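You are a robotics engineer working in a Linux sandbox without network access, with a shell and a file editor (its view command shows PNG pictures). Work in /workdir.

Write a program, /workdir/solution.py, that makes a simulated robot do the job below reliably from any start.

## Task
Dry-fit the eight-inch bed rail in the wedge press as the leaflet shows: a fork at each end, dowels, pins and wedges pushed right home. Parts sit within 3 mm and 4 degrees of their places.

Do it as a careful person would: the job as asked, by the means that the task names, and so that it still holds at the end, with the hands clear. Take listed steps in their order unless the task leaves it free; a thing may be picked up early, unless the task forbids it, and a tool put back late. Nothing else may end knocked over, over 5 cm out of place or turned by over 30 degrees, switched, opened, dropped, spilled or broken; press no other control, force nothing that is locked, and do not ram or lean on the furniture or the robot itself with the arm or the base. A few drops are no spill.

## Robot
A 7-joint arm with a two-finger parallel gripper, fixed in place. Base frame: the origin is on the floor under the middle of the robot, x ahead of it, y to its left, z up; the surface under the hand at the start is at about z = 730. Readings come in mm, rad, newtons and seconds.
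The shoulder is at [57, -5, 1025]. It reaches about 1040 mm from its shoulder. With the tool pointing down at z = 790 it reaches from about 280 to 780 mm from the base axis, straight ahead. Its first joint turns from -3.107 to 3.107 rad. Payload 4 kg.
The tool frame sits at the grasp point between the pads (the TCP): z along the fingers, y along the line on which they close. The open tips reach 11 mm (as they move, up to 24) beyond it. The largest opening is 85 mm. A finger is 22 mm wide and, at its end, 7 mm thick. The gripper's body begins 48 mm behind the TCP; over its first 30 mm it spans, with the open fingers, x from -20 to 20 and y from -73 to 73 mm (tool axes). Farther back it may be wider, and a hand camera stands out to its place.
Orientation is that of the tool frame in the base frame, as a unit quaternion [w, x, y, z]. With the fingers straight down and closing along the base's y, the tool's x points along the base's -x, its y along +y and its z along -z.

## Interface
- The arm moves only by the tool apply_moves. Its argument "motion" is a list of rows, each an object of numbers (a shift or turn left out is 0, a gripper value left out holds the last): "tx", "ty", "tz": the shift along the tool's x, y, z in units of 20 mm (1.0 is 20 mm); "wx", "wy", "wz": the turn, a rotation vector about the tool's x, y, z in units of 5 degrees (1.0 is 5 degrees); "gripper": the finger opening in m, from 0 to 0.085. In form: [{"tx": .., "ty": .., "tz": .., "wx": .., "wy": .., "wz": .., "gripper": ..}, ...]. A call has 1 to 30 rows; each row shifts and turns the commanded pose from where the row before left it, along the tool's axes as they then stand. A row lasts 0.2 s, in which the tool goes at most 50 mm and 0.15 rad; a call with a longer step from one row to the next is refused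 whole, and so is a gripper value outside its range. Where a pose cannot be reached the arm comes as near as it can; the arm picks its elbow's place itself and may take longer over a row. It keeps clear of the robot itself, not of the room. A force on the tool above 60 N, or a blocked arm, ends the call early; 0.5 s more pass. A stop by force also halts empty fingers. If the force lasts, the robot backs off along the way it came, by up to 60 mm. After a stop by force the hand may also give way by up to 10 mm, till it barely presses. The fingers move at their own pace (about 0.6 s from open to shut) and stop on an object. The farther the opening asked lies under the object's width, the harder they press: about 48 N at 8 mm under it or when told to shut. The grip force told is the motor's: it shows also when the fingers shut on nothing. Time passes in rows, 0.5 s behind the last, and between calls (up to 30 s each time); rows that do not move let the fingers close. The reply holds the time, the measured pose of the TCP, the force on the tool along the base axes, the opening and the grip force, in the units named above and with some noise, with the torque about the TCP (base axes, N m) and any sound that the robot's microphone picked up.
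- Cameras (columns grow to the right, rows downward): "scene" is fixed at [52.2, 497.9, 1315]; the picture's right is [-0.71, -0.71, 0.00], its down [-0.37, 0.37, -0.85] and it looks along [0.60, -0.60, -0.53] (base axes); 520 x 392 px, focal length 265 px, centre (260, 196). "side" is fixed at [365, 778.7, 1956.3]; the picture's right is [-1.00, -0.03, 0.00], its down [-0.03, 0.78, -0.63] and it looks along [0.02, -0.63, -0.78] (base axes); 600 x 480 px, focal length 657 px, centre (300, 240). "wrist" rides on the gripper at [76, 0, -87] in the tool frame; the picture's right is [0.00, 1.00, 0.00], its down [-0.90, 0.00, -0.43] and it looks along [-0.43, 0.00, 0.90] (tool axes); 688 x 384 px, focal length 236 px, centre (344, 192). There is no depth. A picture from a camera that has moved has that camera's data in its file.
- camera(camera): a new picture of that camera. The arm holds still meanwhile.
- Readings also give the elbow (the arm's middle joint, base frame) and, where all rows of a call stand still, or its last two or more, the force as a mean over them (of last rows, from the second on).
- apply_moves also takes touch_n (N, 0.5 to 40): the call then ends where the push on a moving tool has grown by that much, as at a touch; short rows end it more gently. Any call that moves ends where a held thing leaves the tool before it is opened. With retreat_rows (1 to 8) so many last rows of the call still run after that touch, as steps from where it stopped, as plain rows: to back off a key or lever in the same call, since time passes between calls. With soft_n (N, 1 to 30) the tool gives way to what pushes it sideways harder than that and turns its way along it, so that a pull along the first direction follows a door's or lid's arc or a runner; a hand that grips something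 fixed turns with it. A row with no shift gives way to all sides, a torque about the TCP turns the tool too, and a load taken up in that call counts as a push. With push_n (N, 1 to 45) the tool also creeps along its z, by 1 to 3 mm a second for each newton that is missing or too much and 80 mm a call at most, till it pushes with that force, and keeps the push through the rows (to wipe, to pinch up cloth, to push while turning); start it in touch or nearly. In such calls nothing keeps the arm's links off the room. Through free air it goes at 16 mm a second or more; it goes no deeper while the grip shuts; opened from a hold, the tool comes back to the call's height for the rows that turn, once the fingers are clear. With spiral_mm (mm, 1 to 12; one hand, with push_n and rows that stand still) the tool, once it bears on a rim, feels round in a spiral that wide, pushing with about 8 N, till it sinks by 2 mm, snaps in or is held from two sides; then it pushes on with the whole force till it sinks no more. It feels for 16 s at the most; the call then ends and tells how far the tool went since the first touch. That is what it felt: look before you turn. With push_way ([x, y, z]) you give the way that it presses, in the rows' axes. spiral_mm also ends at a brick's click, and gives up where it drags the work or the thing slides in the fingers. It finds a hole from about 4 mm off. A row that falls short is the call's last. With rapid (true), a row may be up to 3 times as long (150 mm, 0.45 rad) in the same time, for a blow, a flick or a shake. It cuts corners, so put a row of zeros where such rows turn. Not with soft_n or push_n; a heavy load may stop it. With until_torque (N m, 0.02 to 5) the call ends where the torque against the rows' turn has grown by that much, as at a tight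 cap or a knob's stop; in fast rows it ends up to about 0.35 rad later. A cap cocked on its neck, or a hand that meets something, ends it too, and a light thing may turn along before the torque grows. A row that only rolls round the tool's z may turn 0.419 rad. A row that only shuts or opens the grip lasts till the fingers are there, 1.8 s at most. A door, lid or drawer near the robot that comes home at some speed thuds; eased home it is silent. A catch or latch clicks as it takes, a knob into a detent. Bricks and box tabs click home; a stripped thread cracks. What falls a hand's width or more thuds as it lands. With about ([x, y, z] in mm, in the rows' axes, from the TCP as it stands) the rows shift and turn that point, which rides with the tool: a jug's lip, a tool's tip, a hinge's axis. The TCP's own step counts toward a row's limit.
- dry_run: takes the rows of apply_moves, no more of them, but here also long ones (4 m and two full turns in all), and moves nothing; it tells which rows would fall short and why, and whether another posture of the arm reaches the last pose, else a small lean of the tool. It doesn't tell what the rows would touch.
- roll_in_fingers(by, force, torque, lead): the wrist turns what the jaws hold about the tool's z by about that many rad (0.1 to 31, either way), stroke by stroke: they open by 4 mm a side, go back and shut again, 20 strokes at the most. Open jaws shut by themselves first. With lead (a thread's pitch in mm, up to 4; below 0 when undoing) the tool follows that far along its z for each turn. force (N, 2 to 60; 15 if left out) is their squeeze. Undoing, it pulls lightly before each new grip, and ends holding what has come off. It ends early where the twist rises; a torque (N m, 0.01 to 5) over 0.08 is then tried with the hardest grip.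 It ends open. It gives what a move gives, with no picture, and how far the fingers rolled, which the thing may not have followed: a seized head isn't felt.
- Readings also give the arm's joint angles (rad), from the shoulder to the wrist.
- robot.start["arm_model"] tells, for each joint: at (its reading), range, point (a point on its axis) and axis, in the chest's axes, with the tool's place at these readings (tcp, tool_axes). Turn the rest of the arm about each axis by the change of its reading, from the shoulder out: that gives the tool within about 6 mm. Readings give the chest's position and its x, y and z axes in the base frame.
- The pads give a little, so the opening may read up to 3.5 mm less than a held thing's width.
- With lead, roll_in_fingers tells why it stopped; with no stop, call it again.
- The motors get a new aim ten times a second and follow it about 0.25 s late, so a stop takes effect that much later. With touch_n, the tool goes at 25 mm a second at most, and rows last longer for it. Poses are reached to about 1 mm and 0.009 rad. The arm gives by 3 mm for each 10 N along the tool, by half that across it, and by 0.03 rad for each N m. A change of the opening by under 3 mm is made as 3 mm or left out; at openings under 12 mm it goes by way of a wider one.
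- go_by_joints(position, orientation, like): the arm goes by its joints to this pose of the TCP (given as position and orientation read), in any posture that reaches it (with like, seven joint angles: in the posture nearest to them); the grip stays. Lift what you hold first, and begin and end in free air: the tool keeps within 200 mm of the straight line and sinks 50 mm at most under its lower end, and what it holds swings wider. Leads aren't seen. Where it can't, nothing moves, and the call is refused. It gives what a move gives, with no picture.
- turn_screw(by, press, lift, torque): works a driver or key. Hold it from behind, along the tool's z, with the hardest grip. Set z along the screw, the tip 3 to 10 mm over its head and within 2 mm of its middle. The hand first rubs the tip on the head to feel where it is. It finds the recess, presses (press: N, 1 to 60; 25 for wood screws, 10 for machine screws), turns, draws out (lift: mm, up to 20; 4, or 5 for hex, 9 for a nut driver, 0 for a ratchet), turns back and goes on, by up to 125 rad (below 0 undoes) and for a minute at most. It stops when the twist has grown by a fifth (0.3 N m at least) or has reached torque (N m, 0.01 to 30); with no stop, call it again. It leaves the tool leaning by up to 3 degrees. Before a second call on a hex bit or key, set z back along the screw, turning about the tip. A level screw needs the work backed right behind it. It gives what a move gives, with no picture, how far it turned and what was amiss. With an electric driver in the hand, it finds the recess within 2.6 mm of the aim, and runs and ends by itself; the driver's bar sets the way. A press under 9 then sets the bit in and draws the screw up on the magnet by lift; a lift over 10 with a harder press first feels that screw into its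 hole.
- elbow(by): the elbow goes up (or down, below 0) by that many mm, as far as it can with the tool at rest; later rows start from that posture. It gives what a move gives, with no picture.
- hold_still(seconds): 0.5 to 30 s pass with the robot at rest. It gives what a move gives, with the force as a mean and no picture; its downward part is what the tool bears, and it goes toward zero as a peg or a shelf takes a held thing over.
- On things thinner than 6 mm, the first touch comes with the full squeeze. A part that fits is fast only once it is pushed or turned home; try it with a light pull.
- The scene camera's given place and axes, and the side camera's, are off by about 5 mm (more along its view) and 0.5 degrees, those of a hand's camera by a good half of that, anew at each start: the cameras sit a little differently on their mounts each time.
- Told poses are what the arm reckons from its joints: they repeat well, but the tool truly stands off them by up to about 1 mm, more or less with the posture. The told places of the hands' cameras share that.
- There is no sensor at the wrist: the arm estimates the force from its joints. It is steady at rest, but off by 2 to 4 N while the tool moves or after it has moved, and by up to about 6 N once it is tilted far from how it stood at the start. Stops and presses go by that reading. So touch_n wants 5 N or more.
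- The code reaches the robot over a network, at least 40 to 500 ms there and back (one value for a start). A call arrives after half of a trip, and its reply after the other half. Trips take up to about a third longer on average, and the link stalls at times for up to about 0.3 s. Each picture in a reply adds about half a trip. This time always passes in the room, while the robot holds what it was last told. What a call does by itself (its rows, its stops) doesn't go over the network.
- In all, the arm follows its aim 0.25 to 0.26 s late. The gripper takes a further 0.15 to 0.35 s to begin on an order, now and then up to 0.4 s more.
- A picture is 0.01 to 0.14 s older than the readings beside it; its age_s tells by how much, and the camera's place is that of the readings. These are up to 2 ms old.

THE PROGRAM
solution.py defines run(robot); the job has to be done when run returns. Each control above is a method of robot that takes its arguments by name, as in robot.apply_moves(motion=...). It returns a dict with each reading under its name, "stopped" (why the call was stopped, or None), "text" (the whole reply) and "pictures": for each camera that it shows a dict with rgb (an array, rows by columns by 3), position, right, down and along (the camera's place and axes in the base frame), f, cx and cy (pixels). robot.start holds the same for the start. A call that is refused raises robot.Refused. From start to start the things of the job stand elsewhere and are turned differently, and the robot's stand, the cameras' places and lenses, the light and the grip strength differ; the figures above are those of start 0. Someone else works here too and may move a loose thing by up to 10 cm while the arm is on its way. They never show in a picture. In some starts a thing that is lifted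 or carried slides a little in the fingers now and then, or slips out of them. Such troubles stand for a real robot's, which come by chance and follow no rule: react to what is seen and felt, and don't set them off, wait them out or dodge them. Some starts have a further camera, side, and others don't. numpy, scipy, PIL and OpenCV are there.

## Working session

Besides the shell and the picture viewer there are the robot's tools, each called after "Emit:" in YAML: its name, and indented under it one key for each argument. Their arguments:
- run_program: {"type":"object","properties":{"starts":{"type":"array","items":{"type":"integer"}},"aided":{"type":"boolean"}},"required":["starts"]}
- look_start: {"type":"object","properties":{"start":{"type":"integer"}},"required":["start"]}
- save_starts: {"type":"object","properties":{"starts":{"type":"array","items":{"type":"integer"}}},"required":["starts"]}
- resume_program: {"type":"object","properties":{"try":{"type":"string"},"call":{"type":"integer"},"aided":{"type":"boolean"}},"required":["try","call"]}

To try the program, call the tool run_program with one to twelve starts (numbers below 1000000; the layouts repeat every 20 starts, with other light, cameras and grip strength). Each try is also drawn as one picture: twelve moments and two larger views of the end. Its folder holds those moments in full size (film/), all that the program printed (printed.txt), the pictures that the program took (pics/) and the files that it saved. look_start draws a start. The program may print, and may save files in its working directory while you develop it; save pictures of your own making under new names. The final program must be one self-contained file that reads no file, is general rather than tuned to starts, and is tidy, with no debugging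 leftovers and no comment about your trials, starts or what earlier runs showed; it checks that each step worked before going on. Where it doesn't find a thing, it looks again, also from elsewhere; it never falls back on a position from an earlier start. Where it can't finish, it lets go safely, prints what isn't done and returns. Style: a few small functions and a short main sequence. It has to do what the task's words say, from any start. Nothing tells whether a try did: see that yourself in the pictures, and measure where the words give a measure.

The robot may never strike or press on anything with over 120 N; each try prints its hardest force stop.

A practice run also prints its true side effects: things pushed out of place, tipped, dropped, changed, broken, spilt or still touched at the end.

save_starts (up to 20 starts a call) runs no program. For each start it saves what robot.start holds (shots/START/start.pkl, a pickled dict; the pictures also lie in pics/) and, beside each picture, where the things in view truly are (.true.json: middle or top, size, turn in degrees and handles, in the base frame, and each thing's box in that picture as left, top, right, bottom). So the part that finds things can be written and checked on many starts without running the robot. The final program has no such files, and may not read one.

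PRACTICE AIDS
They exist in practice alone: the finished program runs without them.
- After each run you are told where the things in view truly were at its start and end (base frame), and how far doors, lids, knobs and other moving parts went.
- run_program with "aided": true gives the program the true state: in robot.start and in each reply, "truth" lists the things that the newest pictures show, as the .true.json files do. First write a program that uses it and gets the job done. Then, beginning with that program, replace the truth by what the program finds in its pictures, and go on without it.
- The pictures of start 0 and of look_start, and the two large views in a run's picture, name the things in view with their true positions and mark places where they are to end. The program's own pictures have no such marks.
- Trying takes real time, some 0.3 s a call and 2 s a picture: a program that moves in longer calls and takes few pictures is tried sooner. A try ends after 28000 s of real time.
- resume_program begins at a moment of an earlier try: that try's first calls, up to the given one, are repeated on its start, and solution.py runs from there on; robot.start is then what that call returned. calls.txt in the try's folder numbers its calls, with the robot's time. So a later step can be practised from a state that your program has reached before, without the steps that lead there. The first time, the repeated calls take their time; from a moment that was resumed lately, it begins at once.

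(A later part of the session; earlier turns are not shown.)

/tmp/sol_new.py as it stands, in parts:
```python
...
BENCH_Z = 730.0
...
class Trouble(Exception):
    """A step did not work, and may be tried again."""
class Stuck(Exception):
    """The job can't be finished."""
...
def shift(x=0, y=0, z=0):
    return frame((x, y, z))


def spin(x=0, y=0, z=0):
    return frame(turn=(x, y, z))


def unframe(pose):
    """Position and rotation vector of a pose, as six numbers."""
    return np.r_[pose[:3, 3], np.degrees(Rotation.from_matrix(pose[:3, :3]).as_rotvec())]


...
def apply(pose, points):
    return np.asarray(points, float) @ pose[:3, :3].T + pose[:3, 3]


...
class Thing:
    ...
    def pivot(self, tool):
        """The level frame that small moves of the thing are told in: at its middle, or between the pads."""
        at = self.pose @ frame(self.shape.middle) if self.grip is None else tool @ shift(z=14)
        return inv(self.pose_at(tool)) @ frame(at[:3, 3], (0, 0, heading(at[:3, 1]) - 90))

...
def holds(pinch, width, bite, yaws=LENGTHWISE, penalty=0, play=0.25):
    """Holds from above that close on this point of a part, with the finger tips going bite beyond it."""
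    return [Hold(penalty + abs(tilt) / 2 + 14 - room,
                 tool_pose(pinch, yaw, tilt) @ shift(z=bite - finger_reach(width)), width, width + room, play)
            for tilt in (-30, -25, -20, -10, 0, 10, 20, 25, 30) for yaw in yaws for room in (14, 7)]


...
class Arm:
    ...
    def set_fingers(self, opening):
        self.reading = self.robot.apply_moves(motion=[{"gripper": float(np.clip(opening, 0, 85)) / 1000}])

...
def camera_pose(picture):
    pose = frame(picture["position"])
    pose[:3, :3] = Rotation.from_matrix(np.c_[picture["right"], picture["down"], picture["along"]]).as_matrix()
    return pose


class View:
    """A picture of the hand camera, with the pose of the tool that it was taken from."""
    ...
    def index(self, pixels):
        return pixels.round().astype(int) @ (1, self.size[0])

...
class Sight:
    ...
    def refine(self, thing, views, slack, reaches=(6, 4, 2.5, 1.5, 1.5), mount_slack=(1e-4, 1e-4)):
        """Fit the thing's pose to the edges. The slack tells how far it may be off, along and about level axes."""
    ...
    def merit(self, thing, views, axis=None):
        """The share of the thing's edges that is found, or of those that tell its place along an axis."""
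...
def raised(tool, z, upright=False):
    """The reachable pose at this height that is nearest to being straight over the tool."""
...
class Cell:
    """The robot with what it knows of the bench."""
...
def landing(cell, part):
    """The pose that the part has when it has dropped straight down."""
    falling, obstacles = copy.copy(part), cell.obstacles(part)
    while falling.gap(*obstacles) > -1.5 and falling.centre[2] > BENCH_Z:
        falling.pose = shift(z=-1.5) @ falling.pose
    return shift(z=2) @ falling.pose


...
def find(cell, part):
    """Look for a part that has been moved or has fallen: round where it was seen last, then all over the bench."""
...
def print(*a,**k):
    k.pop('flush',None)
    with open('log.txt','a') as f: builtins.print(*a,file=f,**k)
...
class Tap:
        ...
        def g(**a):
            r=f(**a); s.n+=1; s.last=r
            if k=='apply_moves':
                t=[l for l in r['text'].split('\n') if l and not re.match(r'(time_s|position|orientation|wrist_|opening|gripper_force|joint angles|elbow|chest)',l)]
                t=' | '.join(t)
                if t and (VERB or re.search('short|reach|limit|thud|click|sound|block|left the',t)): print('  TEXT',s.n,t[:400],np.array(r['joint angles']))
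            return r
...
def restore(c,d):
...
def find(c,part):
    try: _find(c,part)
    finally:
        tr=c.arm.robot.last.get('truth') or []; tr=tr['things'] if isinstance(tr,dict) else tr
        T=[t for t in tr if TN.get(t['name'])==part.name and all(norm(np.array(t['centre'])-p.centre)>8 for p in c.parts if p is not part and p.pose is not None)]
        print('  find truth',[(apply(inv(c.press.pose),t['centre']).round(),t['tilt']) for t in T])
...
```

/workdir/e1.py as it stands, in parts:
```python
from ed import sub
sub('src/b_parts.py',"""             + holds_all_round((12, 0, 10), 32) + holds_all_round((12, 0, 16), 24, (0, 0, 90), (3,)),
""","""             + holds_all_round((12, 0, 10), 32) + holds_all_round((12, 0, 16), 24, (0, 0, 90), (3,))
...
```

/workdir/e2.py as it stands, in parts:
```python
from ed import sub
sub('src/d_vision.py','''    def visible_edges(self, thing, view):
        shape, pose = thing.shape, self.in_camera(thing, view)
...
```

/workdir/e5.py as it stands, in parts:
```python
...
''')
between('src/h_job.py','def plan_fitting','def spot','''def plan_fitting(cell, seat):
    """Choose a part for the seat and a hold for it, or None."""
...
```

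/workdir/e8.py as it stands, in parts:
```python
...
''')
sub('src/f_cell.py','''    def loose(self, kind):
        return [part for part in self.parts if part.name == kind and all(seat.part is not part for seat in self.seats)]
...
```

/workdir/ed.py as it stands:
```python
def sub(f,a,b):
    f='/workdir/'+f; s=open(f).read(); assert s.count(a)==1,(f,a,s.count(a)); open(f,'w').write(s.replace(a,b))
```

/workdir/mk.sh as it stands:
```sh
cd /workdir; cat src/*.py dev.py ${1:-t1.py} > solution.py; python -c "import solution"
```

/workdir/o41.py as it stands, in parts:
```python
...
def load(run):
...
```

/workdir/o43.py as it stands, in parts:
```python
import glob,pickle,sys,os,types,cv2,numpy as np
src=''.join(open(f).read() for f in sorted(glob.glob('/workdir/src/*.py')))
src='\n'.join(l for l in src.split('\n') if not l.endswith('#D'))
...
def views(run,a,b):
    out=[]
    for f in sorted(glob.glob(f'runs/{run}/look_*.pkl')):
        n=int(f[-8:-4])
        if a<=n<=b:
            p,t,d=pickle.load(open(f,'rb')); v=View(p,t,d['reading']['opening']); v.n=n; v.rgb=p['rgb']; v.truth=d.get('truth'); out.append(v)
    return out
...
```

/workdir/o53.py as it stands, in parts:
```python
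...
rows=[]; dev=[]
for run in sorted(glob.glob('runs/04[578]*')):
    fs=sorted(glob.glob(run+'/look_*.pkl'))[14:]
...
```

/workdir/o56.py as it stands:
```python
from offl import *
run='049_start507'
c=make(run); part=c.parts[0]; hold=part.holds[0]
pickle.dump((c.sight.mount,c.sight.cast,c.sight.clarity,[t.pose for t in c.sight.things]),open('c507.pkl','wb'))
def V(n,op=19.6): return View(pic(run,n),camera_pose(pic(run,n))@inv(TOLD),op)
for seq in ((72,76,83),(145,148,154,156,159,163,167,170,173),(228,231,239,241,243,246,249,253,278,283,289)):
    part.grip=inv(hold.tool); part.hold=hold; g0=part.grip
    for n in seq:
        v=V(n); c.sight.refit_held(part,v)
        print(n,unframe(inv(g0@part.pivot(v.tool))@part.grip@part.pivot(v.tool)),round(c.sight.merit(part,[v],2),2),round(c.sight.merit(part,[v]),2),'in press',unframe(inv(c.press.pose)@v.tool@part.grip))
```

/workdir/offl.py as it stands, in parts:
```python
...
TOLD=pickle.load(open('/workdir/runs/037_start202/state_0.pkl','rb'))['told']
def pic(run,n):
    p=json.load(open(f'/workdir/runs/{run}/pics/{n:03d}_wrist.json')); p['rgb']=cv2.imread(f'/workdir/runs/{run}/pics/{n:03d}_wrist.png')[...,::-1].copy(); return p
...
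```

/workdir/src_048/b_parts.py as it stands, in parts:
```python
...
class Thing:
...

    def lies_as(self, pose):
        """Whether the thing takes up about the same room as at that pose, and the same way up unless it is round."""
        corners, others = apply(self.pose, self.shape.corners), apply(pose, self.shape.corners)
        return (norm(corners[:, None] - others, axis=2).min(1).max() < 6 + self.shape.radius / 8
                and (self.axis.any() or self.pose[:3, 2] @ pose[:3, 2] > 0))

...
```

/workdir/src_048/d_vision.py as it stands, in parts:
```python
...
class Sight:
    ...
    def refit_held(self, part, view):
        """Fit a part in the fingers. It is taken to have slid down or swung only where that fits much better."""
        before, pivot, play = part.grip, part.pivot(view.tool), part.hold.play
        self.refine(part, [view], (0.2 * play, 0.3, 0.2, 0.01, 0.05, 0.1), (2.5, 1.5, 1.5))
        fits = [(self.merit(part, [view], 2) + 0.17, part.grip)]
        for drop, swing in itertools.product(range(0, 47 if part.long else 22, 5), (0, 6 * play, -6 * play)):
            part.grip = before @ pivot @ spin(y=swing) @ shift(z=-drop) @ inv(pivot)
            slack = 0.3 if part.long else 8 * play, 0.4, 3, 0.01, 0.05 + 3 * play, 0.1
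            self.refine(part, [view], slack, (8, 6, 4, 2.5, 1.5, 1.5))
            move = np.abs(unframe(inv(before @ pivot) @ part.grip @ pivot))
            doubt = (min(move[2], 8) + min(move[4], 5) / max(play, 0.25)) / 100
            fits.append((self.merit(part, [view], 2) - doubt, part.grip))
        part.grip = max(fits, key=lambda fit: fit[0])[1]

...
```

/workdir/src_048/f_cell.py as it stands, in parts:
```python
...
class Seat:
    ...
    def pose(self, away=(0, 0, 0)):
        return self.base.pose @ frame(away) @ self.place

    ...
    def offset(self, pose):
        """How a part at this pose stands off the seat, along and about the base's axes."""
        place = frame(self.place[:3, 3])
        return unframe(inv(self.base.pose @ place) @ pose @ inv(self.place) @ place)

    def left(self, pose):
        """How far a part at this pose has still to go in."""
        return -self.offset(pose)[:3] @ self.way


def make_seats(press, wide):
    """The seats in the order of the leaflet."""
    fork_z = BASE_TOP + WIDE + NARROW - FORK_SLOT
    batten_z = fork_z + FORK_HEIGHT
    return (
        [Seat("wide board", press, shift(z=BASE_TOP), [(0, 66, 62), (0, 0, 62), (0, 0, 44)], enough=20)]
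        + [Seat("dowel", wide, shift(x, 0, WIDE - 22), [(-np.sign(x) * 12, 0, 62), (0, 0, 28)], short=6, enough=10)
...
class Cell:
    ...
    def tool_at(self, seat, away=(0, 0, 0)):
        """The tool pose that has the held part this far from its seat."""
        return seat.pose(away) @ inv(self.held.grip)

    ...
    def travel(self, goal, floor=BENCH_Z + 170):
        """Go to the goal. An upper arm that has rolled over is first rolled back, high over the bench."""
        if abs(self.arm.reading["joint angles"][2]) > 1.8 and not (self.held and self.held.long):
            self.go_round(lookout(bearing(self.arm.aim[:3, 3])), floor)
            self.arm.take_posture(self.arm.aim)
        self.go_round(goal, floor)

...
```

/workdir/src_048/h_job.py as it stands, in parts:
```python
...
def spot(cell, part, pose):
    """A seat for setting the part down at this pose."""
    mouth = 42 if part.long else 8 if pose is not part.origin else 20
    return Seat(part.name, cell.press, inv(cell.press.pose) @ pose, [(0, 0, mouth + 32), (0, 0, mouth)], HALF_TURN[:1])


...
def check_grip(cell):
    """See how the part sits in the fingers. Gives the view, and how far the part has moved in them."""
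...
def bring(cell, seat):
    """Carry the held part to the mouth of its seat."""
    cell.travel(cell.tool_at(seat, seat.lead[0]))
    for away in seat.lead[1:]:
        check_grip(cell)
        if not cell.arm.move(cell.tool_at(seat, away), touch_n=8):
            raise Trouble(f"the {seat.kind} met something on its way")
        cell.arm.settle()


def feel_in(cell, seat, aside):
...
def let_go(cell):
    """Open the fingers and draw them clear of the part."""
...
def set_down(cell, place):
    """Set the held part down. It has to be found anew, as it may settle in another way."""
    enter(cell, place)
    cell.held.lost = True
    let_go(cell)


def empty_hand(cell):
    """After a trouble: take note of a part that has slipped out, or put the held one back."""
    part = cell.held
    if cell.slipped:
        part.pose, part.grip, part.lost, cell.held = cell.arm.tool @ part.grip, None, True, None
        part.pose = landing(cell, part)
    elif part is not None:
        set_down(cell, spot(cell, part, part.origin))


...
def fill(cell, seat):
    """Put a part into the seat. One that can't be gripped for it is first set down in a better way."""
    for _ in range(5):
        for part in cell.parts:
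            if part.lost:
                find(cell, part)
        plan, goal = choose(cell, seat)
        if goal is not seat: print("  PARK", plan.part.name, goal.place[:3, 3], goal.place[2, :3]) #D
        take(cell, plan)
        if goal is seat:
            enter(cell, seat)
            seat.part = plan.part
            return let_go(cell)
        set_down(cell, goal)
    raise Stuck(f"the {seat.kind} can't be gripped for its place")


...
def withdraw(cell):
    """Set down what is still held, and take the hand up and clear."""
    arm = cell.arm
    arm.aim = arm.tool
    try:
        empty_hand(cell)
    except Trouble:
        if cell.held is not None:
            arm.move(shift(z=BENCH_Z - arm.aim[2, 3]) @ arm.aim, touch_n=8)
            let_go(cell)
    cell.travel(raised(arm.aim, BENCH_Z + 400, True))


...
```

```bash
cd /workdir && cat > o57.py <<'EOF'
from offl import *
run='049_start507'
tool=camera_pose(pic(run,0))@inv(TOLD)
rob=types.SimpleNamespace(n=0,start=dict(position=tool[:3,3],orientation=np.roll(Rotation.from_matrix(tool[:3,:3]).as_quat(),1),opening=85,pictures={'wrist':pic(run,0)}))
c=Cell(rob); c.sight.mount,c.sight.cast,c.sight.clarity,P=pickle.load(open('c507.pkl','rb'))
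for t,p in zip(c.sight.things,P): t.pose=p
part=c.parts[0]; hold=part.holds[0]; part.hold=hold; part.grip=g0=inv(hold.tool)
def V(n,op=19.6): return View(pic(run,n),camera_pose(pic(run,n))@inv(TOLD),op)
if __name__=='__main__':
  for n in (243,278):
    v=V(n); part.grip=g0; pivot=part.pivot(v.tool)
    for drop in range(25,56,5):
        part.grip=g0@pivot@shift(z=-drop)@inv(pivot)
        c.sight.refine(part,[v],(0.3,0.4,3,0.01,3.05,0.1),(8,6,4,2.5,1.5,1.5))
        a=unframe(inv(g0@pivot)@part.grip@pivot),round(c.sight.merit(part,[v],2),2)
        part.grip=g0@pivot@shift(z=-drop)@inv(pivot)
        c.sight.refine(part,[v],(2,0.4,3,0.01,3.05,0.1),(8,6,4,2.5,1.5,1.5))
        print(n,drop,*a,'  free x',unframe(inv(g0@pivot)@part.grip@pivot),round(c.sight.merit(part,[v],2),2))
EOF
python o57.py
```

```text
243 25 [  2.41   0.41 -30.02  -0.    -5.61  -0.13] 0.69   free x [  2.37   0.41 -30.06  -0.    -5.59  -0.13] 0.69
243 30 [  2.75   0.4  -30.21  -0.    -5.53  -0.13] 0.68   free x [  2.39   0.41 -30.1   -0.    -5.57  -0.13] 0.69
243 35 [  3.15   0.39 -30.49  -0.    -5.27  -0.14] 0.63   free x [  2.37   0.4  -30.19  -0.    -5.51  -0.13] 0.68
243 40 [  3.58   0.39 -30.55  -0.    -5.18  -0.14] 0.6   free x [  2.41   0.4  -30.21  -0.    -5.52  -0.14] 0.69
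243 45 [  4.06   0.39 -30.52  -0.    -5.18  -0.14] 0.6   free x [ -7.34   0.44 -30.81   0.    -5.52  -0.14] 1.1
243 50 [  4.33   0.38 -30.77   0.    -4.98  -0.14] 0.6   free x [ -7.35   0.44 -30.84   0.    -5.49  -0.14] 1.1
243 55 [  4.78   0.38 -30.73   0.    -4.98  -0.14] 0.6   free x [ -7.38   0.44 -30.88   0.    -5.44  -0.14] 1.1
278 25 [  0.72   0.01 -29.95   0.    -1.65   0.02] 0.66   free x [  0.74   0.01 -29.93   0.    -1.66   0.02] 0.65
278 30 [  0.73   0.01 -30.05  -0.    -1.59   0.02] 0.65   free x [  0.67   0.01 -30.07  -0.    -1.57   0.02] 0.66
278 35 [  0.76   0.01 -30.22  -0.    -1.47   0.02] 0.66   free x [  0.63   0.01 -30.17  -0.    -1.5    0.02] 0.66
278 40 [ -0.45   0.04 -32.73  -0.     0.56   0.04] 0.58   free x [ -6.06   0.02 -32.57  -0.     0.33   0.03] 0.63
278 45 [ -0.67   0.09 -33.09  -0.     0.65   0.07] 0.55   free x [ -8.88   0.01 -29.94   0.    -1.73   0.03] 1.05
278 50 [  0.88   0.01 -30.87  -0.    -1.     0.03] 0.66   free x [ -8.91   0.01 -29.94   0.    -1.7    0.02] 1.05
278 55 [ -5.16   0.3  -40.18   0.     5.48   0.14] 0.26   free x [ -8.91   0.01 -29.98   0.    -1.67   0.02] 1.06
```

```bash
cd /workdir && cp -r src src_049 && cat > p_507.py <<'EOF'
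from ed import sub
sub('src/b_parts.py','''    def lies_as(self, pose):
        """Whether the thing takes up about the same room as at that pose, and the same way up unless it is round."""
        corners, others = apply(self.pose, self.shape.corners), apply(pose, self.shape.corners)
        return (norm(corners[:, None] - others, axis=2).min(1).max() < 6 + self.shape.radius / 8
''','''    def lies_as(self, pose, within=None):
        """Whether the thing takes up about the same room as at that pose, and the same way up unless it is round."""
        corners, others = apply(self.pose, self.shape.corners), apply(pose, self.shape.corners)
        return (norm(corners[:, None] - others, axis=2).min(1).max() < (within or 6 + self.shape.radius / 8)
''')
sub('src/d_vision.py','''        for drop, swing in itertools.product(range(0, 47 if part.long else 22, 5), (0, 6 * play, -6 * play)):
            part.grip = before @ pivot @ spin(y=swing) @ shift(z=-drop) @ inv(pivot)
            slack = 0.3 if part.long else 8 * play, 0.4, 3, 0.01, 0.05 + 3 * play, 0.1
            self.refine(part, [view], slack, (8, 6, 4, 2.5, 1.5, 1.5))
            move = np.abs(unframe(inv(before @ pivot) @ part.grip @ pivot))
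            doubt = (min(move[2], 8) + min(move[4], 5) / max(play, 0.25)) / 100
''','''        slides = itertools.product((0, 7, -7) if part.long else [0], range(0, 47 if part.long else 22, 5), (0, 6, -6))
        for along, drop, swing in slides if fits[0][0] < 1.15 else ():
            part.grip = before @ pivot @ spin(y=swing * play) @ shift(along, 0, -drop) @ inv(pivot)
            slack = 0.3 + abs(along) / 3 if part.long else 8 * play, 0.4, 3, 0.01, 0.05 + 3 * play, 0.1
            self.refine(part, [view], slack, (8, 6, 4, 2.5, 1.5, 1.5))
            move = np.abs(unframe(inv(before @ pivot) @ part.grip @ pivot))
            doubt = (2 * abs(along) + min(move[2], 8) + min(move[4], 5) / max(play, 0.25)) / 100
''')
sub('src/f_cell.py','''        return -self.offset(pose)[:3] @ self.way
''','''        return -self.offset(pose)[:3] @ self.way

    def catch(self, part):
        """Take a part as set in that has come to lie well in the seat. Tells whether it has."""
        left = (apply(self.pose(), part.shape.middle) - part.centre) @ self.direction
        if part.name == self.kind and -3 < left < self.enough and part.lies_as(self.pose(-left * self.way), 3):
            self.part, part.pose = part, self.pose(-left * self.way)
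        return self.part is part
''')
sub('src/h_job.py','''        if not cell.arm.move(cell.tool_at(seat, away), touch_n=8):
            raise Trouble(f"the {seat.kind} met something on its way")
''','''        if not cell.arm.move(cell.tool_at(seat, away), touch_n=8):
            if check_grip(cell)[1] > 4:
                return bring(cell, seat)
            raise Trouble(f"the {seat.kind} met something on its way")
''')
sub('src/h_job.py','''    """Carry the held part to the mouth of its seat."""''','''    """Carry the held part to the mouth of its seat, and anew if it gets caught because it has slid."""''')
sub('src/h_job.py','''    """After a trouble: take note of a part that has slipped out, or put the held one back."""
    part = cell.held
    if cell.slipped:
        part.pose, part.grip, part.lost, cell.held = cell.arm.tool @ part.grip, None, True, None
        part.pose = landing(cell, part)
    elif part is not None:
        set_down(cell, spot(cell, part, part.origin))
''','''    """After a trouble: put the held part back, else set it straight down. Take note of one that has slipped out."""
    arm, part = cell.arm, cell.held
    for _ in range(2):
        with contextlib.suppress(Trouble):
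            if cell.held is not None:
                check_grip(cell)
                set_down(cell, spot(cell, part, part.origin))
    if cell.slipped:
        part.pose, part.grip, part.lost, cell.held = arm.tool @ part.grip, None, True, None
        part.pose = landing(cell, part)
    elif cell.held is not None:
        arm.move(shift(z=BENCH_Z - arm.aim[2, 3]) @ arm.aim, touch_n=8)
        part.lost = True
        let_go(cell)
''')
sub('src/h_job.py','''            if part.lost:
                find(cell, part)
        plan''','''            if part.lost:
                find(cell, part)
                if seat.catch(part):
                    print("  CAUGHT", part.name, seat.left(part.pose)) #D
                    return None
        plan''')
sub('src/h_job.py','''    arm = cell.arm
    arm.aim = arm.tool
    try:
        empty_hand(cell)
    except Trouble:
        if cell.held is not None:
            arm.move(shift(z=BENCH_Z - arm.aim[2, 3]) @ arm.aim, touch_n=8)
            let_go(cell)
    cell.travel(raised(arm.aim, BENCH_Z + 400, True))
''','''    cell.arm.aim = cell.arm.tool
    with contextlib.suppress(Trouble):
        empty_hand(cell)
    cell.travel(raised(cell.arm.aim, BENCH_Z + 400, True))
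''')
EOF
python p_507.py && time python o56.py 2>&1 | grep -v 'found\|PRESS'; cat t4.py; ls o4[4-9].py o5[0-2].py; grep -l refit_held o*.py
```

```text
72 [ 0.13  0.05  0.14 -0.    0.01  0.09] 1.06 1.08 in press [360.67  20.94   7.97  -0.38   0.06 -90.04]
76 [ 0.14  0.09  0.13 -0.    0.    0.13] 1.06 1.05 in press [360.09  21.65  52.36  -0.34   0.03 -89.99]
83 [ 0.15  0.09  0.16  0.   -0.01  0.1 ] 1.04 1.01 in press [  -1.16   65.04   79.59   -0.57    0.01 -179.81]
145 [-0.36 -0.16 -0.05  0.   -0.03 -0.14] 0.99 0.93 in press [  -1.63   -1.04   18.12   -0.25   -0.07 -179.95]
148 [  0.68  -0.05 -20.43  -0.    -0.16  -0.13] 1.06 1.03 in press [  -0.54   -0.38   41.41   -0.08   -0.07 -179.9 ]
154 [  1.    -0.1  -23.9    0.01  -0.28  -0.01] 1.02 1.01 in press [  -0.79   -1.     89.4     0.17   -0.01 -179.79]
156 [  1.01  -0.07 -23.87   0.01  -0.28   0.03] 1.06 1.04 in press [  -1.12   -0.07   61.31    0.16    0.03 -179.73]
159 [  0.93  -0.02 -23.68   0.01  -0.26   0.02] 1.05 1.03 in press [  -3.32   -0.11   59.44   -0.92   -0.04 -179.91]
163 [  0.16  -0.1  -23.84   0.01   2.24   0.04] 1.05 1.05 in press [  -7.1     0.21   59.64   -4.14   -0.23 -179.91]
167 [  1.24  -0.03 -23.75   0.01   2.25   0.06] 1.09 1.08 in press [ -1.91  -0.5   59.6    0.52   0.06 179.81]
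170 [  1.32   0.01 -23.7    0.01   2.27   0.04] 1.08 1.07 in press [ -1.69   1.68  59.52   0.47  -0.01 179.78]
173 [  1.39  -0.03 -23.71   0.     2.28   0.1 ] 1.07 1.05 in press [ -0.5   -0.74  48.59   0.18  -0.12 179.97]
228 [-0.55 -0.11 -0.14  0.   -0.03 -0.19] 1.02 0.98 in press [-1.5  -0.08 18.43  0.15  0.25  0.07]
231 [-0.69 -0.12 -0.17  0.   -0.05 -0.23] 1.05 1.02 in press [-0.58  0.38 61.66  0.18  0.24  0.06]
239 [-0.72 -0.18 -0.12 -0.   -0.05 -0.13] 1.11 1.09 in press [ -0.52  66.31  79.97   0.2   -0.1  179.99]
241 [-0.79 -0.19  0.04 -0.   -0.04 -0.06] 1.08 1.03 in press [  -0.76    0.57   79.63   -0.21    0.16 -179.91]
243 [ -7.36   0.44 -30.7    0.01  -5.53  -0.15] 1.1 1.09 in press [  1.31   0.    33.76  -8.39  -0.1  179.79]
246 [ -7.34  -0.22 -30.51   0.01  -5.53   0.02] 1.02 1.0 in press [  1.26  -0.58  33.77  -8.4    0.44 179.78]
249 [ -7.33  -0.23 -30.41   0.01  -5.52   0.04] 1.02 0.99 in press [  1.35  -0.57  33.91  -8.44   0.48 179.79]
253 [ -7.35  -0.25 -30.34   0.01  -5.52   0.07] 1.03 1.0 in press [  1.29  -0.67  33.96  -8.42   0.54 179.79]
278 [ -9.01   0.02 -29.79   0.02  -1.74   0.03] 1.05 1.02 in press [ 5.15 -2.23 62.36 -0.14  1.62  0.4 ]
283 [ -8.88   0.07 -30.33   0.02  -3.4   -0.03] 1.05 1.02 in press [ 5.32 -3.47 68.37 -0.14  1.1  -0.19]
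289 [ -8.65   0.05 -33.56   0.02  -3.54   0.02] 1.05 1.02 in press [ 4.92 -2.32 66.67 -0.17  1.35  0.  ]
# drop harness: the fingers open once on the way, for the seats in DROPS
DROPS=[2,5,8,10,11]
_bring=bring; DONE=set()
def bring(c,seat):
    i=c.seats.index(seat) if seat in c.seats else -1
    if i in DROPS and i not in DONE:
        DONE.add(i); arm=c.arm; part=c.held; rng=np.random.default_rng(int(abs(c.press.pose[0,3])*1000)+i)
        way=[arm.aim]+c.space().route(arm.aim,c.tool_at(seat,seat.lead[0]),BENCH_Z+170)
        ps=[p for a,b in zip(way,way[1:]) for p in between(a,b,30,6.5)]; k=int(rng.random()*len(ps))
        if k: arm.follow(ps[:k])
        arm.set_fingers(part.hold.width+14); arm.reading=arm.robot.hold_still(seconds=1); arm.set_fingers(0)
        print('  DROP',arm.robot.n,part.name,apply(inv(c.press.pose)@arm.tool@part.grip,part.shape.middle)); raise Trouble('dropped')
    _bring(c,seat)
def run(robot):
    _run(Tap(robot))
    for l in open('log.txt'):
        if l.startswith(('Stopped','The hand')): builtins.print(l)
_c2=complete
def complete(c,s):
    if c.seats.index(s)>max(DROPS): raise Stuck('harness end')
    try: _c2(c,s)
    except Stuck as e:
        print('GAVE UP',c.arm.robot.n,e); mark(c,f'stuck{c.seats.index(s)}'); empty_hand(c)
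        for p in c.loose(s.kind)[:1]:
            p.lost=False; s.part=p
_loose=Cell.loose
def loose(c,kind=None):
    L=_loose(c,kind); return [p for p in L if p.tried and kind] or L
Cell.loose=loose
o44.py
o45.py
o46.py
o47.py
o48.py
o49.py
o50.py
o51.py
o52.py
o24.py
o28.py
o56.py
real	0m45.467s
user	0m46.029s
sys	0m0.558s
```

```bash
cd /workdir && cat > p_507b.py <<'EOF'
from ed import sub
sub('src/d_vision.py','''slides if fits[0][0] < 1.15 else ():''','''slides if fits[0][0] * self.clarity < 0.97 else ():''')
sub('src/h_job.py','''        for part in cell.parts:
            if part.lost:
                find(cell, part)
                if seat.catch(part):
                    print("  CAUGHT", part.name, seat.left(part.pose)) #D
                    return None
        plan''','''        for part in (part for part in cell.parts if part.lost):
            find(cell, part)
            if seat.catch(part):
                print("  CAUGHT", part.name, seat.left(part.pose)) #D
                return
        plan''')
sub('src/h_job.py','''            return let_go(cell)
''','''            let_go(cell)
            return
''')
EOF
python p_507b.py
cat > o58.py <<'EOF'
# refit on recorded looks; writes results for comparing two sources
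import sys,os
s=open('o43.py').read().replace("/workdir/src/","/workdir/"+sys.argv[1]+"/"); exec(s)
from multiprocessing import Pool
import time
def job(run):
    run=run[5:]; out=[]
    for f in sorted(glob.glob(f'runs/{run}/look_*.pkl'))[14:]:
        p,t,d=pickle.load(open(f,'rb'))
        if not any(x.get('grip') is not None for x in d['things']): continue
        r=types.SimpleNamespace(n=0,start=dict(d['reading'],pictures={'wrist':p})); c=Cell(r); restore(c,d); part=c.held
        v=View(p,t,d['reading']['opening']); g=part.grip; t0=time.process_time(); c.sight.refit_held(part,v)
        out.append((run,int(f[-8:-4]),part.name,unframe(inv(g@part.pivot(t))@part.grip@part.pivot(t)),time.process_time()-t0,c.sight.clarity))
    return out
with Pool(2) as p: R=sum(p.map(job,sorted(glob.glob('runs/04[578]*')),1),[])
pickle.dump(R,open(f'/tmp/refit_{sys.argv[1]}.pkl','wb'))
EOF
(python o58.py src_049; python o58.py src; python - <<'EOF'
import pickle,numpy as np
np.set_printoptions(precision=2,suppress=True,linewidth=200)
A=pickle.load(open('/tmp/refit_src_049.pkl','rb')); B=pickle.load(open('/tmp/refit_src.pkl','rb'))
print(len(A),sum(a[4] for a in A),sum(b[4] for b in B),np.percentile([a[5] for a in A],[0,50,100]))
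for a,b in zip(A,B):
    if np.abs(a[3]-b[3]).max()>0.15: print(a[:3],a[3],b[3])
EOF
) 2>&1 | tail -40
```

```text
Still running in the background as job /tmp/bash_jobs.1000/4ce4e5e0d8b8 (pid 7461).
```

View /workdir/runs/049_start501/film.png

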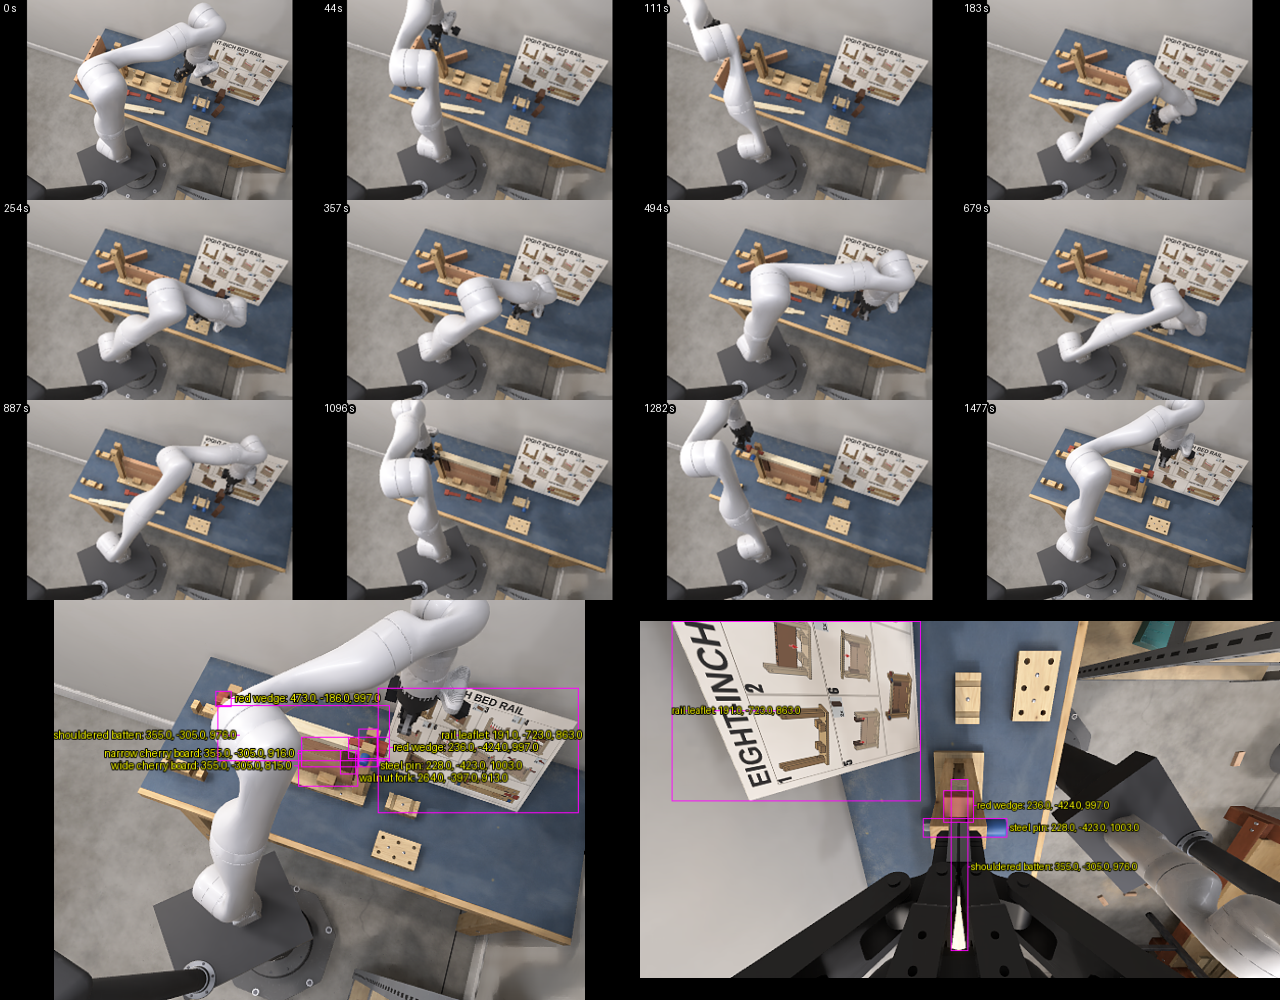

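```bash
cat /tmp/bash_jobs.1000/4ce4e5e0d8b8/stdout /tmp/bash_jobs.1000/4ce4e5e0d8b8/stderr
```

```text
1287 372.5919128770002 203.68467575100007 [0.81 0.9  0.93]
```

```bash
cd /workdir && cat > t10.py <<'EOF'
# A: parts are dropped at the mouth.  B: faked slides, and a put-back that fails
DONE=set()
def mode(c): return 'A' if c.press.pose[0,3]<500 else 'B'
def idx(c,seat): return c.seats.index(seat) if seat in c.seats else -1
_feel=feel_in
def feel_in(c,seat,aside):
    i=idx(c,seat); arm=c.arm; part=c.held
    if mode(c)=='A' and i in (0,2,7,8,10) and i not in DONE:
        DONE.add(i); check_grip(c); m=seat.lead[-1]
        arm.move(c.tool_at(seat,m+seat.way*(10 if i!=10 else 20)),touch_n=8)
        arm.set_fingers(part.hold.width+14); arm.reading=arm.robot.hold_still(seconds=1); arm.set_fingers(0)
        print('  DROP',arm.robot.n,part.name); raise Trouble('dropped')
    if mode(c)=='B' and (i==8 and i not in DONE or i==-1 and 8 in DONE and 'n' not in DONE):
        if i==-1: DONE.add('n' if 'm' in DONE else 'm')
        DONE.add(i); raise Trouble('faked')
    return _feel(c,seat,aside)
_cg=check_grip; SEAT=[None,0]
_bring=bring
def bring(c,seat):
    SEAT[:]=idx(c,seat),0; _bring(c,seat)
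def check_grip(c):
    r=_cg(c); SEAT[1]+=1
    if mode(c)=='B' and SEAT[0] in (0,) and SEAT[1]==1 and SEAT[0] not in DONE:
        DONE.add(SEAT[0]); c.held.grip=c.held.grip@shift(z=29); print('  FAKE SLIDE')
    return r
_c9=complete
def complete(c,s):
    if c.seats.index(s)>10: raise Stuck('harness end')
    _c9(c,s)
_run=run
def run(robot):
    _run(Tap(robot))
EOF
sh mk.sh t10.py; cat ls.sh
```

```text
# one summary a run: ls.sh NNN
for d in runs/$1_*; do echo "#### $d"; grep -E "^==|DROP|GAVE|PARK|TROUBLE|find truth|Stopped|SLID|Error" $d/log.txt | sed 's/  */ /g; s/array//g; s/; the commanded pose is now the measured one//; s/the arm was stopped on its way: stopped in//' | awk '/^==/{k=$2; next}{print "["k"]" $0}' | cut -c1-170; done
```

Emit:
run_program:
  starts: [527,528]
  aided: true

```text
start 527: the program ran to its end; ended at 1495 s after 1014 calls; force stops 1, the hardest at 60 N; side effects: none; picture: runs/052_start527/film.png
truly, at the start (base frame, mm): wide cherry board middle [445.0, 346.0, 805.0], turned 0.0 degrees; narrow cherry board middle [445.0, 274.0, 773.0], turned 0.0 degrees; shouldered batten middle [289.0, -12.0, 741.0], turned -86.0 degrees; walnut fork middle [404.0, -445.0, 782.0], turned -108.0 degrees; steel pin middle [445.0, -293.0, 755.0], turned -90.0 degrees; red wedge middle [378.0, 71.0, 740.0], turned 123.0 degrees; walnut fork middle [474.0, -461.0, 782.0], turned -102.0 degrees; steel pin middle [445.0, -347.0, 755.0], turned -90.0 degrees; red wedge middle [360.0, -153.0, 740.0], turned -82.0 degrees; fluted dowel middle [298.0, -296.0, 756.0], turned -90.0 degrees; fluted dowel middle [298.0, -340.0, 756.0], turned -90.0 degrees; fluted dowel middle [298.0, -384.0, 756.0], turned -90.0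 degrees; fluted dowel middle [342.0, -296.0, 756.0], turned -90.0 degrees; fluted dowel middle [342.0, -340.0, 756.0], turned -90.0 degrees; fluted dowel middle [342.0, -384.0, 756.0], turned -90.0 degrees
truly, at the end (base frame, mm): wide cherry board middle [467.0, -15.0, 815.0], turned 90.0 degrees; narrow cherry board middle [467.0, -15.0, 916.0], turned -90.0 degrees; shouldered batten middle [467.0, -15.0, 976.0], turned -90.0 degrees; walnut fork middle [468.0, -144.0, 913.0], turned -90.0 degrees; steel pin middle [445.0, -293.0, 755.0], turned -90.0 degrees; red wedge middle [378.0, 71.0, 740.0], turned 123.0 degrees; walnut fork middle [467.0, 113.0, 913.0], turned 90.0 degrees; steel pin middle [445.0, -347.0, 755.0], turned -90.0 degrees; red wedge middle [360.0, -153.0, 740.0], turned -82.0 degrees; fluted dowel middle [467.0, -135.0, 881.0], turned 60.0 degrees; fluted dowel middle [467.0, -87.0, 881.0], turned -58.0 degrees; fluted dowel middle [467.0, -39.0, 881.0], turned -90.0 degrees; fluted dowel middle [467.0, 105.0, 881.0], turned -15.0 degrees; fluted dowel middle [467.0, 57.0, 881.0], turned -151.0 degrees; fluted dowel middle [467.0, 9.0, 881.0], turned 139.0 degrees

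start 528: the program ran to its end; ended at 935 s after 545 calls; force stops 0; side effects: none; picture: runs/052_start528/film.png
truly, at the start (base frame, mm): wide cherry board middle [545.0, 246.0, 805.0], turned 0.0 degrees; narrow cherry board middle [545.0, 174.0, 773.0], turned 0.0 degrees; shouldered batten middle [381.0, -96.0, 741.0], turned -90.0 degrees; walnut fork middle [447.0, -551.0, 782.0], turned -108.0 degrees; steel pin middle [545.0, -394.0, 755.0], turned -90.0 degrees; red wedge middle [456.0, 62.0, 740.0], turned -101.0 degrees; walnut fork middle [569.0, -538.0, 782.0], turned -118.0 degrees; steel pin middle [545.0, -447.0, 755.0], turned -90.0 degrees; red wedge middle [459.0, -183.0, 740.0], turned -79.0 degrees; fluted dowel middle [398.0, -396.0, 756.0], turned -90.0 degrees; fluted dowel middle [398.0, -440.0, 756.0], turned -90.0 degrees; fluted dowel middle [398.0, -484.0, 756.0], turned -90.0 degrees; fluted dowel middle [442.0, -440.0, 756.0], turned -90.0 degrees; fluted dowel middle [442.0, -484.0, 756.0], turned -90.0 degrees
truly, at the end (base frame, mm): wide cherry board middle [567.0, -114.0, 815.0], turned -90.0 degrees; narrow cherry board middle [567.0, -114.0, 916.0], turned -90.0 degrees; shouldered batten middle [566.0, -115.0, 976.0], turned -90.0 degrees; walnut fork middle [567.0, 14.0, 913.0], turned -90.0 degrees; steel pin middle [545.0, -394.0, 755.0], turned -90.0 degrees; red wedge middle [456.0, 62.0, 740.0], turned -101.0 degrees; walnut fork middle [567.0, -243.0, 913.0], turned -90.0 degrees; steel pin middle [545.0, -447.0, 755.0], turned -90.0 degrees; red wedge middle [459.0, -183.0, 740.0], turned -79.0 degrees
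```

```bash
cd /workdir && for r in runs/052_*; do echo $r; grep -E 'DROP|FAKE|CAUGHT|TROUBLE|SLID|==|find |seated|Stopped|TEXT|PARK' $r/log.txt | cut -c1-170; done
```

```text
runs/052_start527
== 0 call 45 t=69.4 cpu=34
  SLID 60 wide board 47.7
  TROUBLE 60 the wide board has slid too far in the fingers 19.7
  SLID 63 wide board 17.4
  SLID 192 wide board 2.7
  find 234 wide board 1.07 0.77 [360.6   22.32  74.94] [-0. -0.  1.]
  find 234 wide board 0.82 0.52 [360.57  70.34  74.93] [-0.  0.  1.]
  find 234 wide board 0.72 0.42 [360.62  -3.68  74.93] [ 0. -0.  1.]
  find 234 wide board 0.63 0.33 [360.65 -51.64  74.94] [-0.  0.  1.]
  find truth [(array([360.,  22.,  75.]), 0)]
  DROP 271 wide board
  TROUBLE 271 dropped 19.7
  SLID 272 wide board 33.4
  TEXT 274 joints allow a turn about the tool's z of: [2.618, -5.76] | stopped in row 4: the held thing left the tool; the commanded pose is now the measured one [ 0.22  
  find 308 wide board 1.02 0.72 [-0.36 -0.22 84.88] [-0.  0.  1.]
  find truth [(array([-0.,  0., 85.]), 0)]
  CAUGHT wide board 0.3765860542457631
  seated 313 wide board 1.02 [-0.49  0.05  0.58  0.05  0.03 -0.03]
== 1 call 313 t=452.1 cpu=56
== 2 call 359 t=512.9 cpu=62
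  DROP 387 dowel
  TROUBLE 387 dropped 9.2
  find 442 dowel 0.74 0.44 [-281.72  125.     25.93] [-0.  0.  1.]
  find truth [(array([-281.,  125.,   26.]), 0)]
== 3 call 477 t=694.1 cpu=78
== 4 call 524 t=751.3 cpu=81
  TEXT 567 joints allow a turn about the tool's z of: [2.443, -5.934] | heard: snap | stops so far: 1, the hardest at 60 N | stopped in row 1: the force on the tool passe
== 5 call 569 t=808.4 cpu=84
== 6 call 605 t=859.1 cpu=88
== 7 call 651 t=917.4 cpu=92
  TEXT 668 joints allow a turn about the tool's z of: [3.316, -4.538] | heard: thud | stops so far: 1, the hardest at 60 N | stopped in row 8: the held thing left the too
  TROUBLE 668 the arm was stopped on its way: stopped in row 8: the held thing left the tool; the commanded pose is now the measured one 0.0
  TEXT 669 joints allow a turn about the tool's z of: [3.316, -4.538] | stops so far: 1, the hardest at 60 N | stopped in row 1: the held thing left the tool; the command
  find truth [(array([289.,  18.,  43.]), 0)]
  TROUBLE 669 the arm was stopped on its way: stopped in row 1: the held thing left the tool; the commanded pose is now the measured one 0.0
  find 705 narrow board 0.94 0.64 [289.05  17.54  42.7 ] [-0.  0.  1.]
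  find 705 narrow board 0.71 0.41 [288.97  76.65  42.72] [ 0. -0.  1.]
  find 705 narrow board 0.94 0.64 [289.05  17.54  42.7 ] [-0.  0.  1.]
  find truth [(array([289.,  18.,  43.]), 0)]
  DROP 744 narrow board
  TROUBLE 744 dropped 19.7
  SLID 745 narrow board 19.2
  find 795 narrow board 0.93 0.63 [288.67  19.58  42.75] [ 0. -0.  1.]
  find 795 narrow board 0.73 0.43 [288.63  68.44  42.77] [ 0. -0.  1.]
  find truth [(array([288.,  20.,  43.]), 0)]
  seated 832 narrow board 1.0 [ 0.06 -0.07 -0.58 -0.09 -0.12  0.06]
== 8 call 832 t=1199.9 cpu=112
  DROP 860 fork
  TROUBLE 860 dropped 0.0
  find 892 fork 0.89 0.75 [132.38  -0.03 182.63] [ 0. -0.  1.]
  find truth [(array([132.,   0., 183.]), 0)]
  SLID 910 fork 5.2
  seated 920 fork 0.79 [-0.07  0.44 -1.51 -0.05 -0.01 -0.06]
== 9 call 920 t=1342.5 cpu=124
  seated 951 fork 0.79 [-0.81 -0.32 -0.68  0.24  0.24 -0.06]
== 10 call 951 t=1390.2 cpu=127
  DROP 974 batten
  TROUBLE 974 dropped 0.0
  find 1009 batten 1.08 0.86 [ -0.23  -0.19 245.96] [-0. -0.  1.]
  find truth [(array([ -0.,   0., 246.]), 0)]
  CAUGHT batten -0.038490823226425164
  seated 1013 batten 1.08 [-0.25 -0.01 -0.59 -0.02  0.03  0.  ]
== 11 call 1013 t=1493.9 cpu=137
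Stopped: harness end. Not fitted: pin, pin, wedge, wedge.
runs/052_start528
== 0 call 46 t=75.4 cpu=33
  FAKE SLIDE
  SLID 70 wide board 29.2
  seated 84 wide board 1.01 [-0.37 -0.57  1.23 -0.12 -0.05 -0.13]
== 1 call 84 t=169.2 cpu=36
== 2 call 121 t=231.0 cpu=42
== 3 call 165 t=302.2 cpu=48
== 4 call 209 t=368.0 cpu=51
== 5 call 254 t=435.0 cpu=54
== 6 call 298 t=501.4 cpu=58
== 7 call 342 t=566.2 cpu=61
  seated 380 narrow board 1.04 [ 0.3  -0.37 -1.04 -0.37  0.2  -0.08]
== 8 call 380 t=630.4 cpu=63
  TROUBLE 402 faked 46.0
  find 452 fork 0.93 0.63 [-435.3   120.49   51.58] [ 0. -0.  1.]
  find 452 fork 0.93 0.63 [-435.3   120.49   51.57] [-0.  0.  1.]
  find 452 fork 0.64 0.34 [-435.27  120.47   51.43] [ 0.  0. -1.]
  find 452 fork 0.64 0.34 [-435.27  120.47   51.42] [ 0.  0. -1.]
  find truth [(array([-434.,  119.,   52.]), 0)]
  seated 485 fork 0.82 [ 0.52 -0.54 -0.39 -0.3   0.04  0.05]
== 9 call 485 t=832.1 cpu=76
  seated 515 fork 0.88 [ 0.19 -0.55 -0.06 -0.34  0.13 -0.12]
== 10 call 515 t=886.8 cpu=77
  seated 544 batten 0.94 [-0.8  -0.29  1.85 -0.07  0.31  0.04]
== 11 call 544 t=932.6 cpu=78
Stopped: harness end. Not fitted: pin, pin, wedge, wedge.
```

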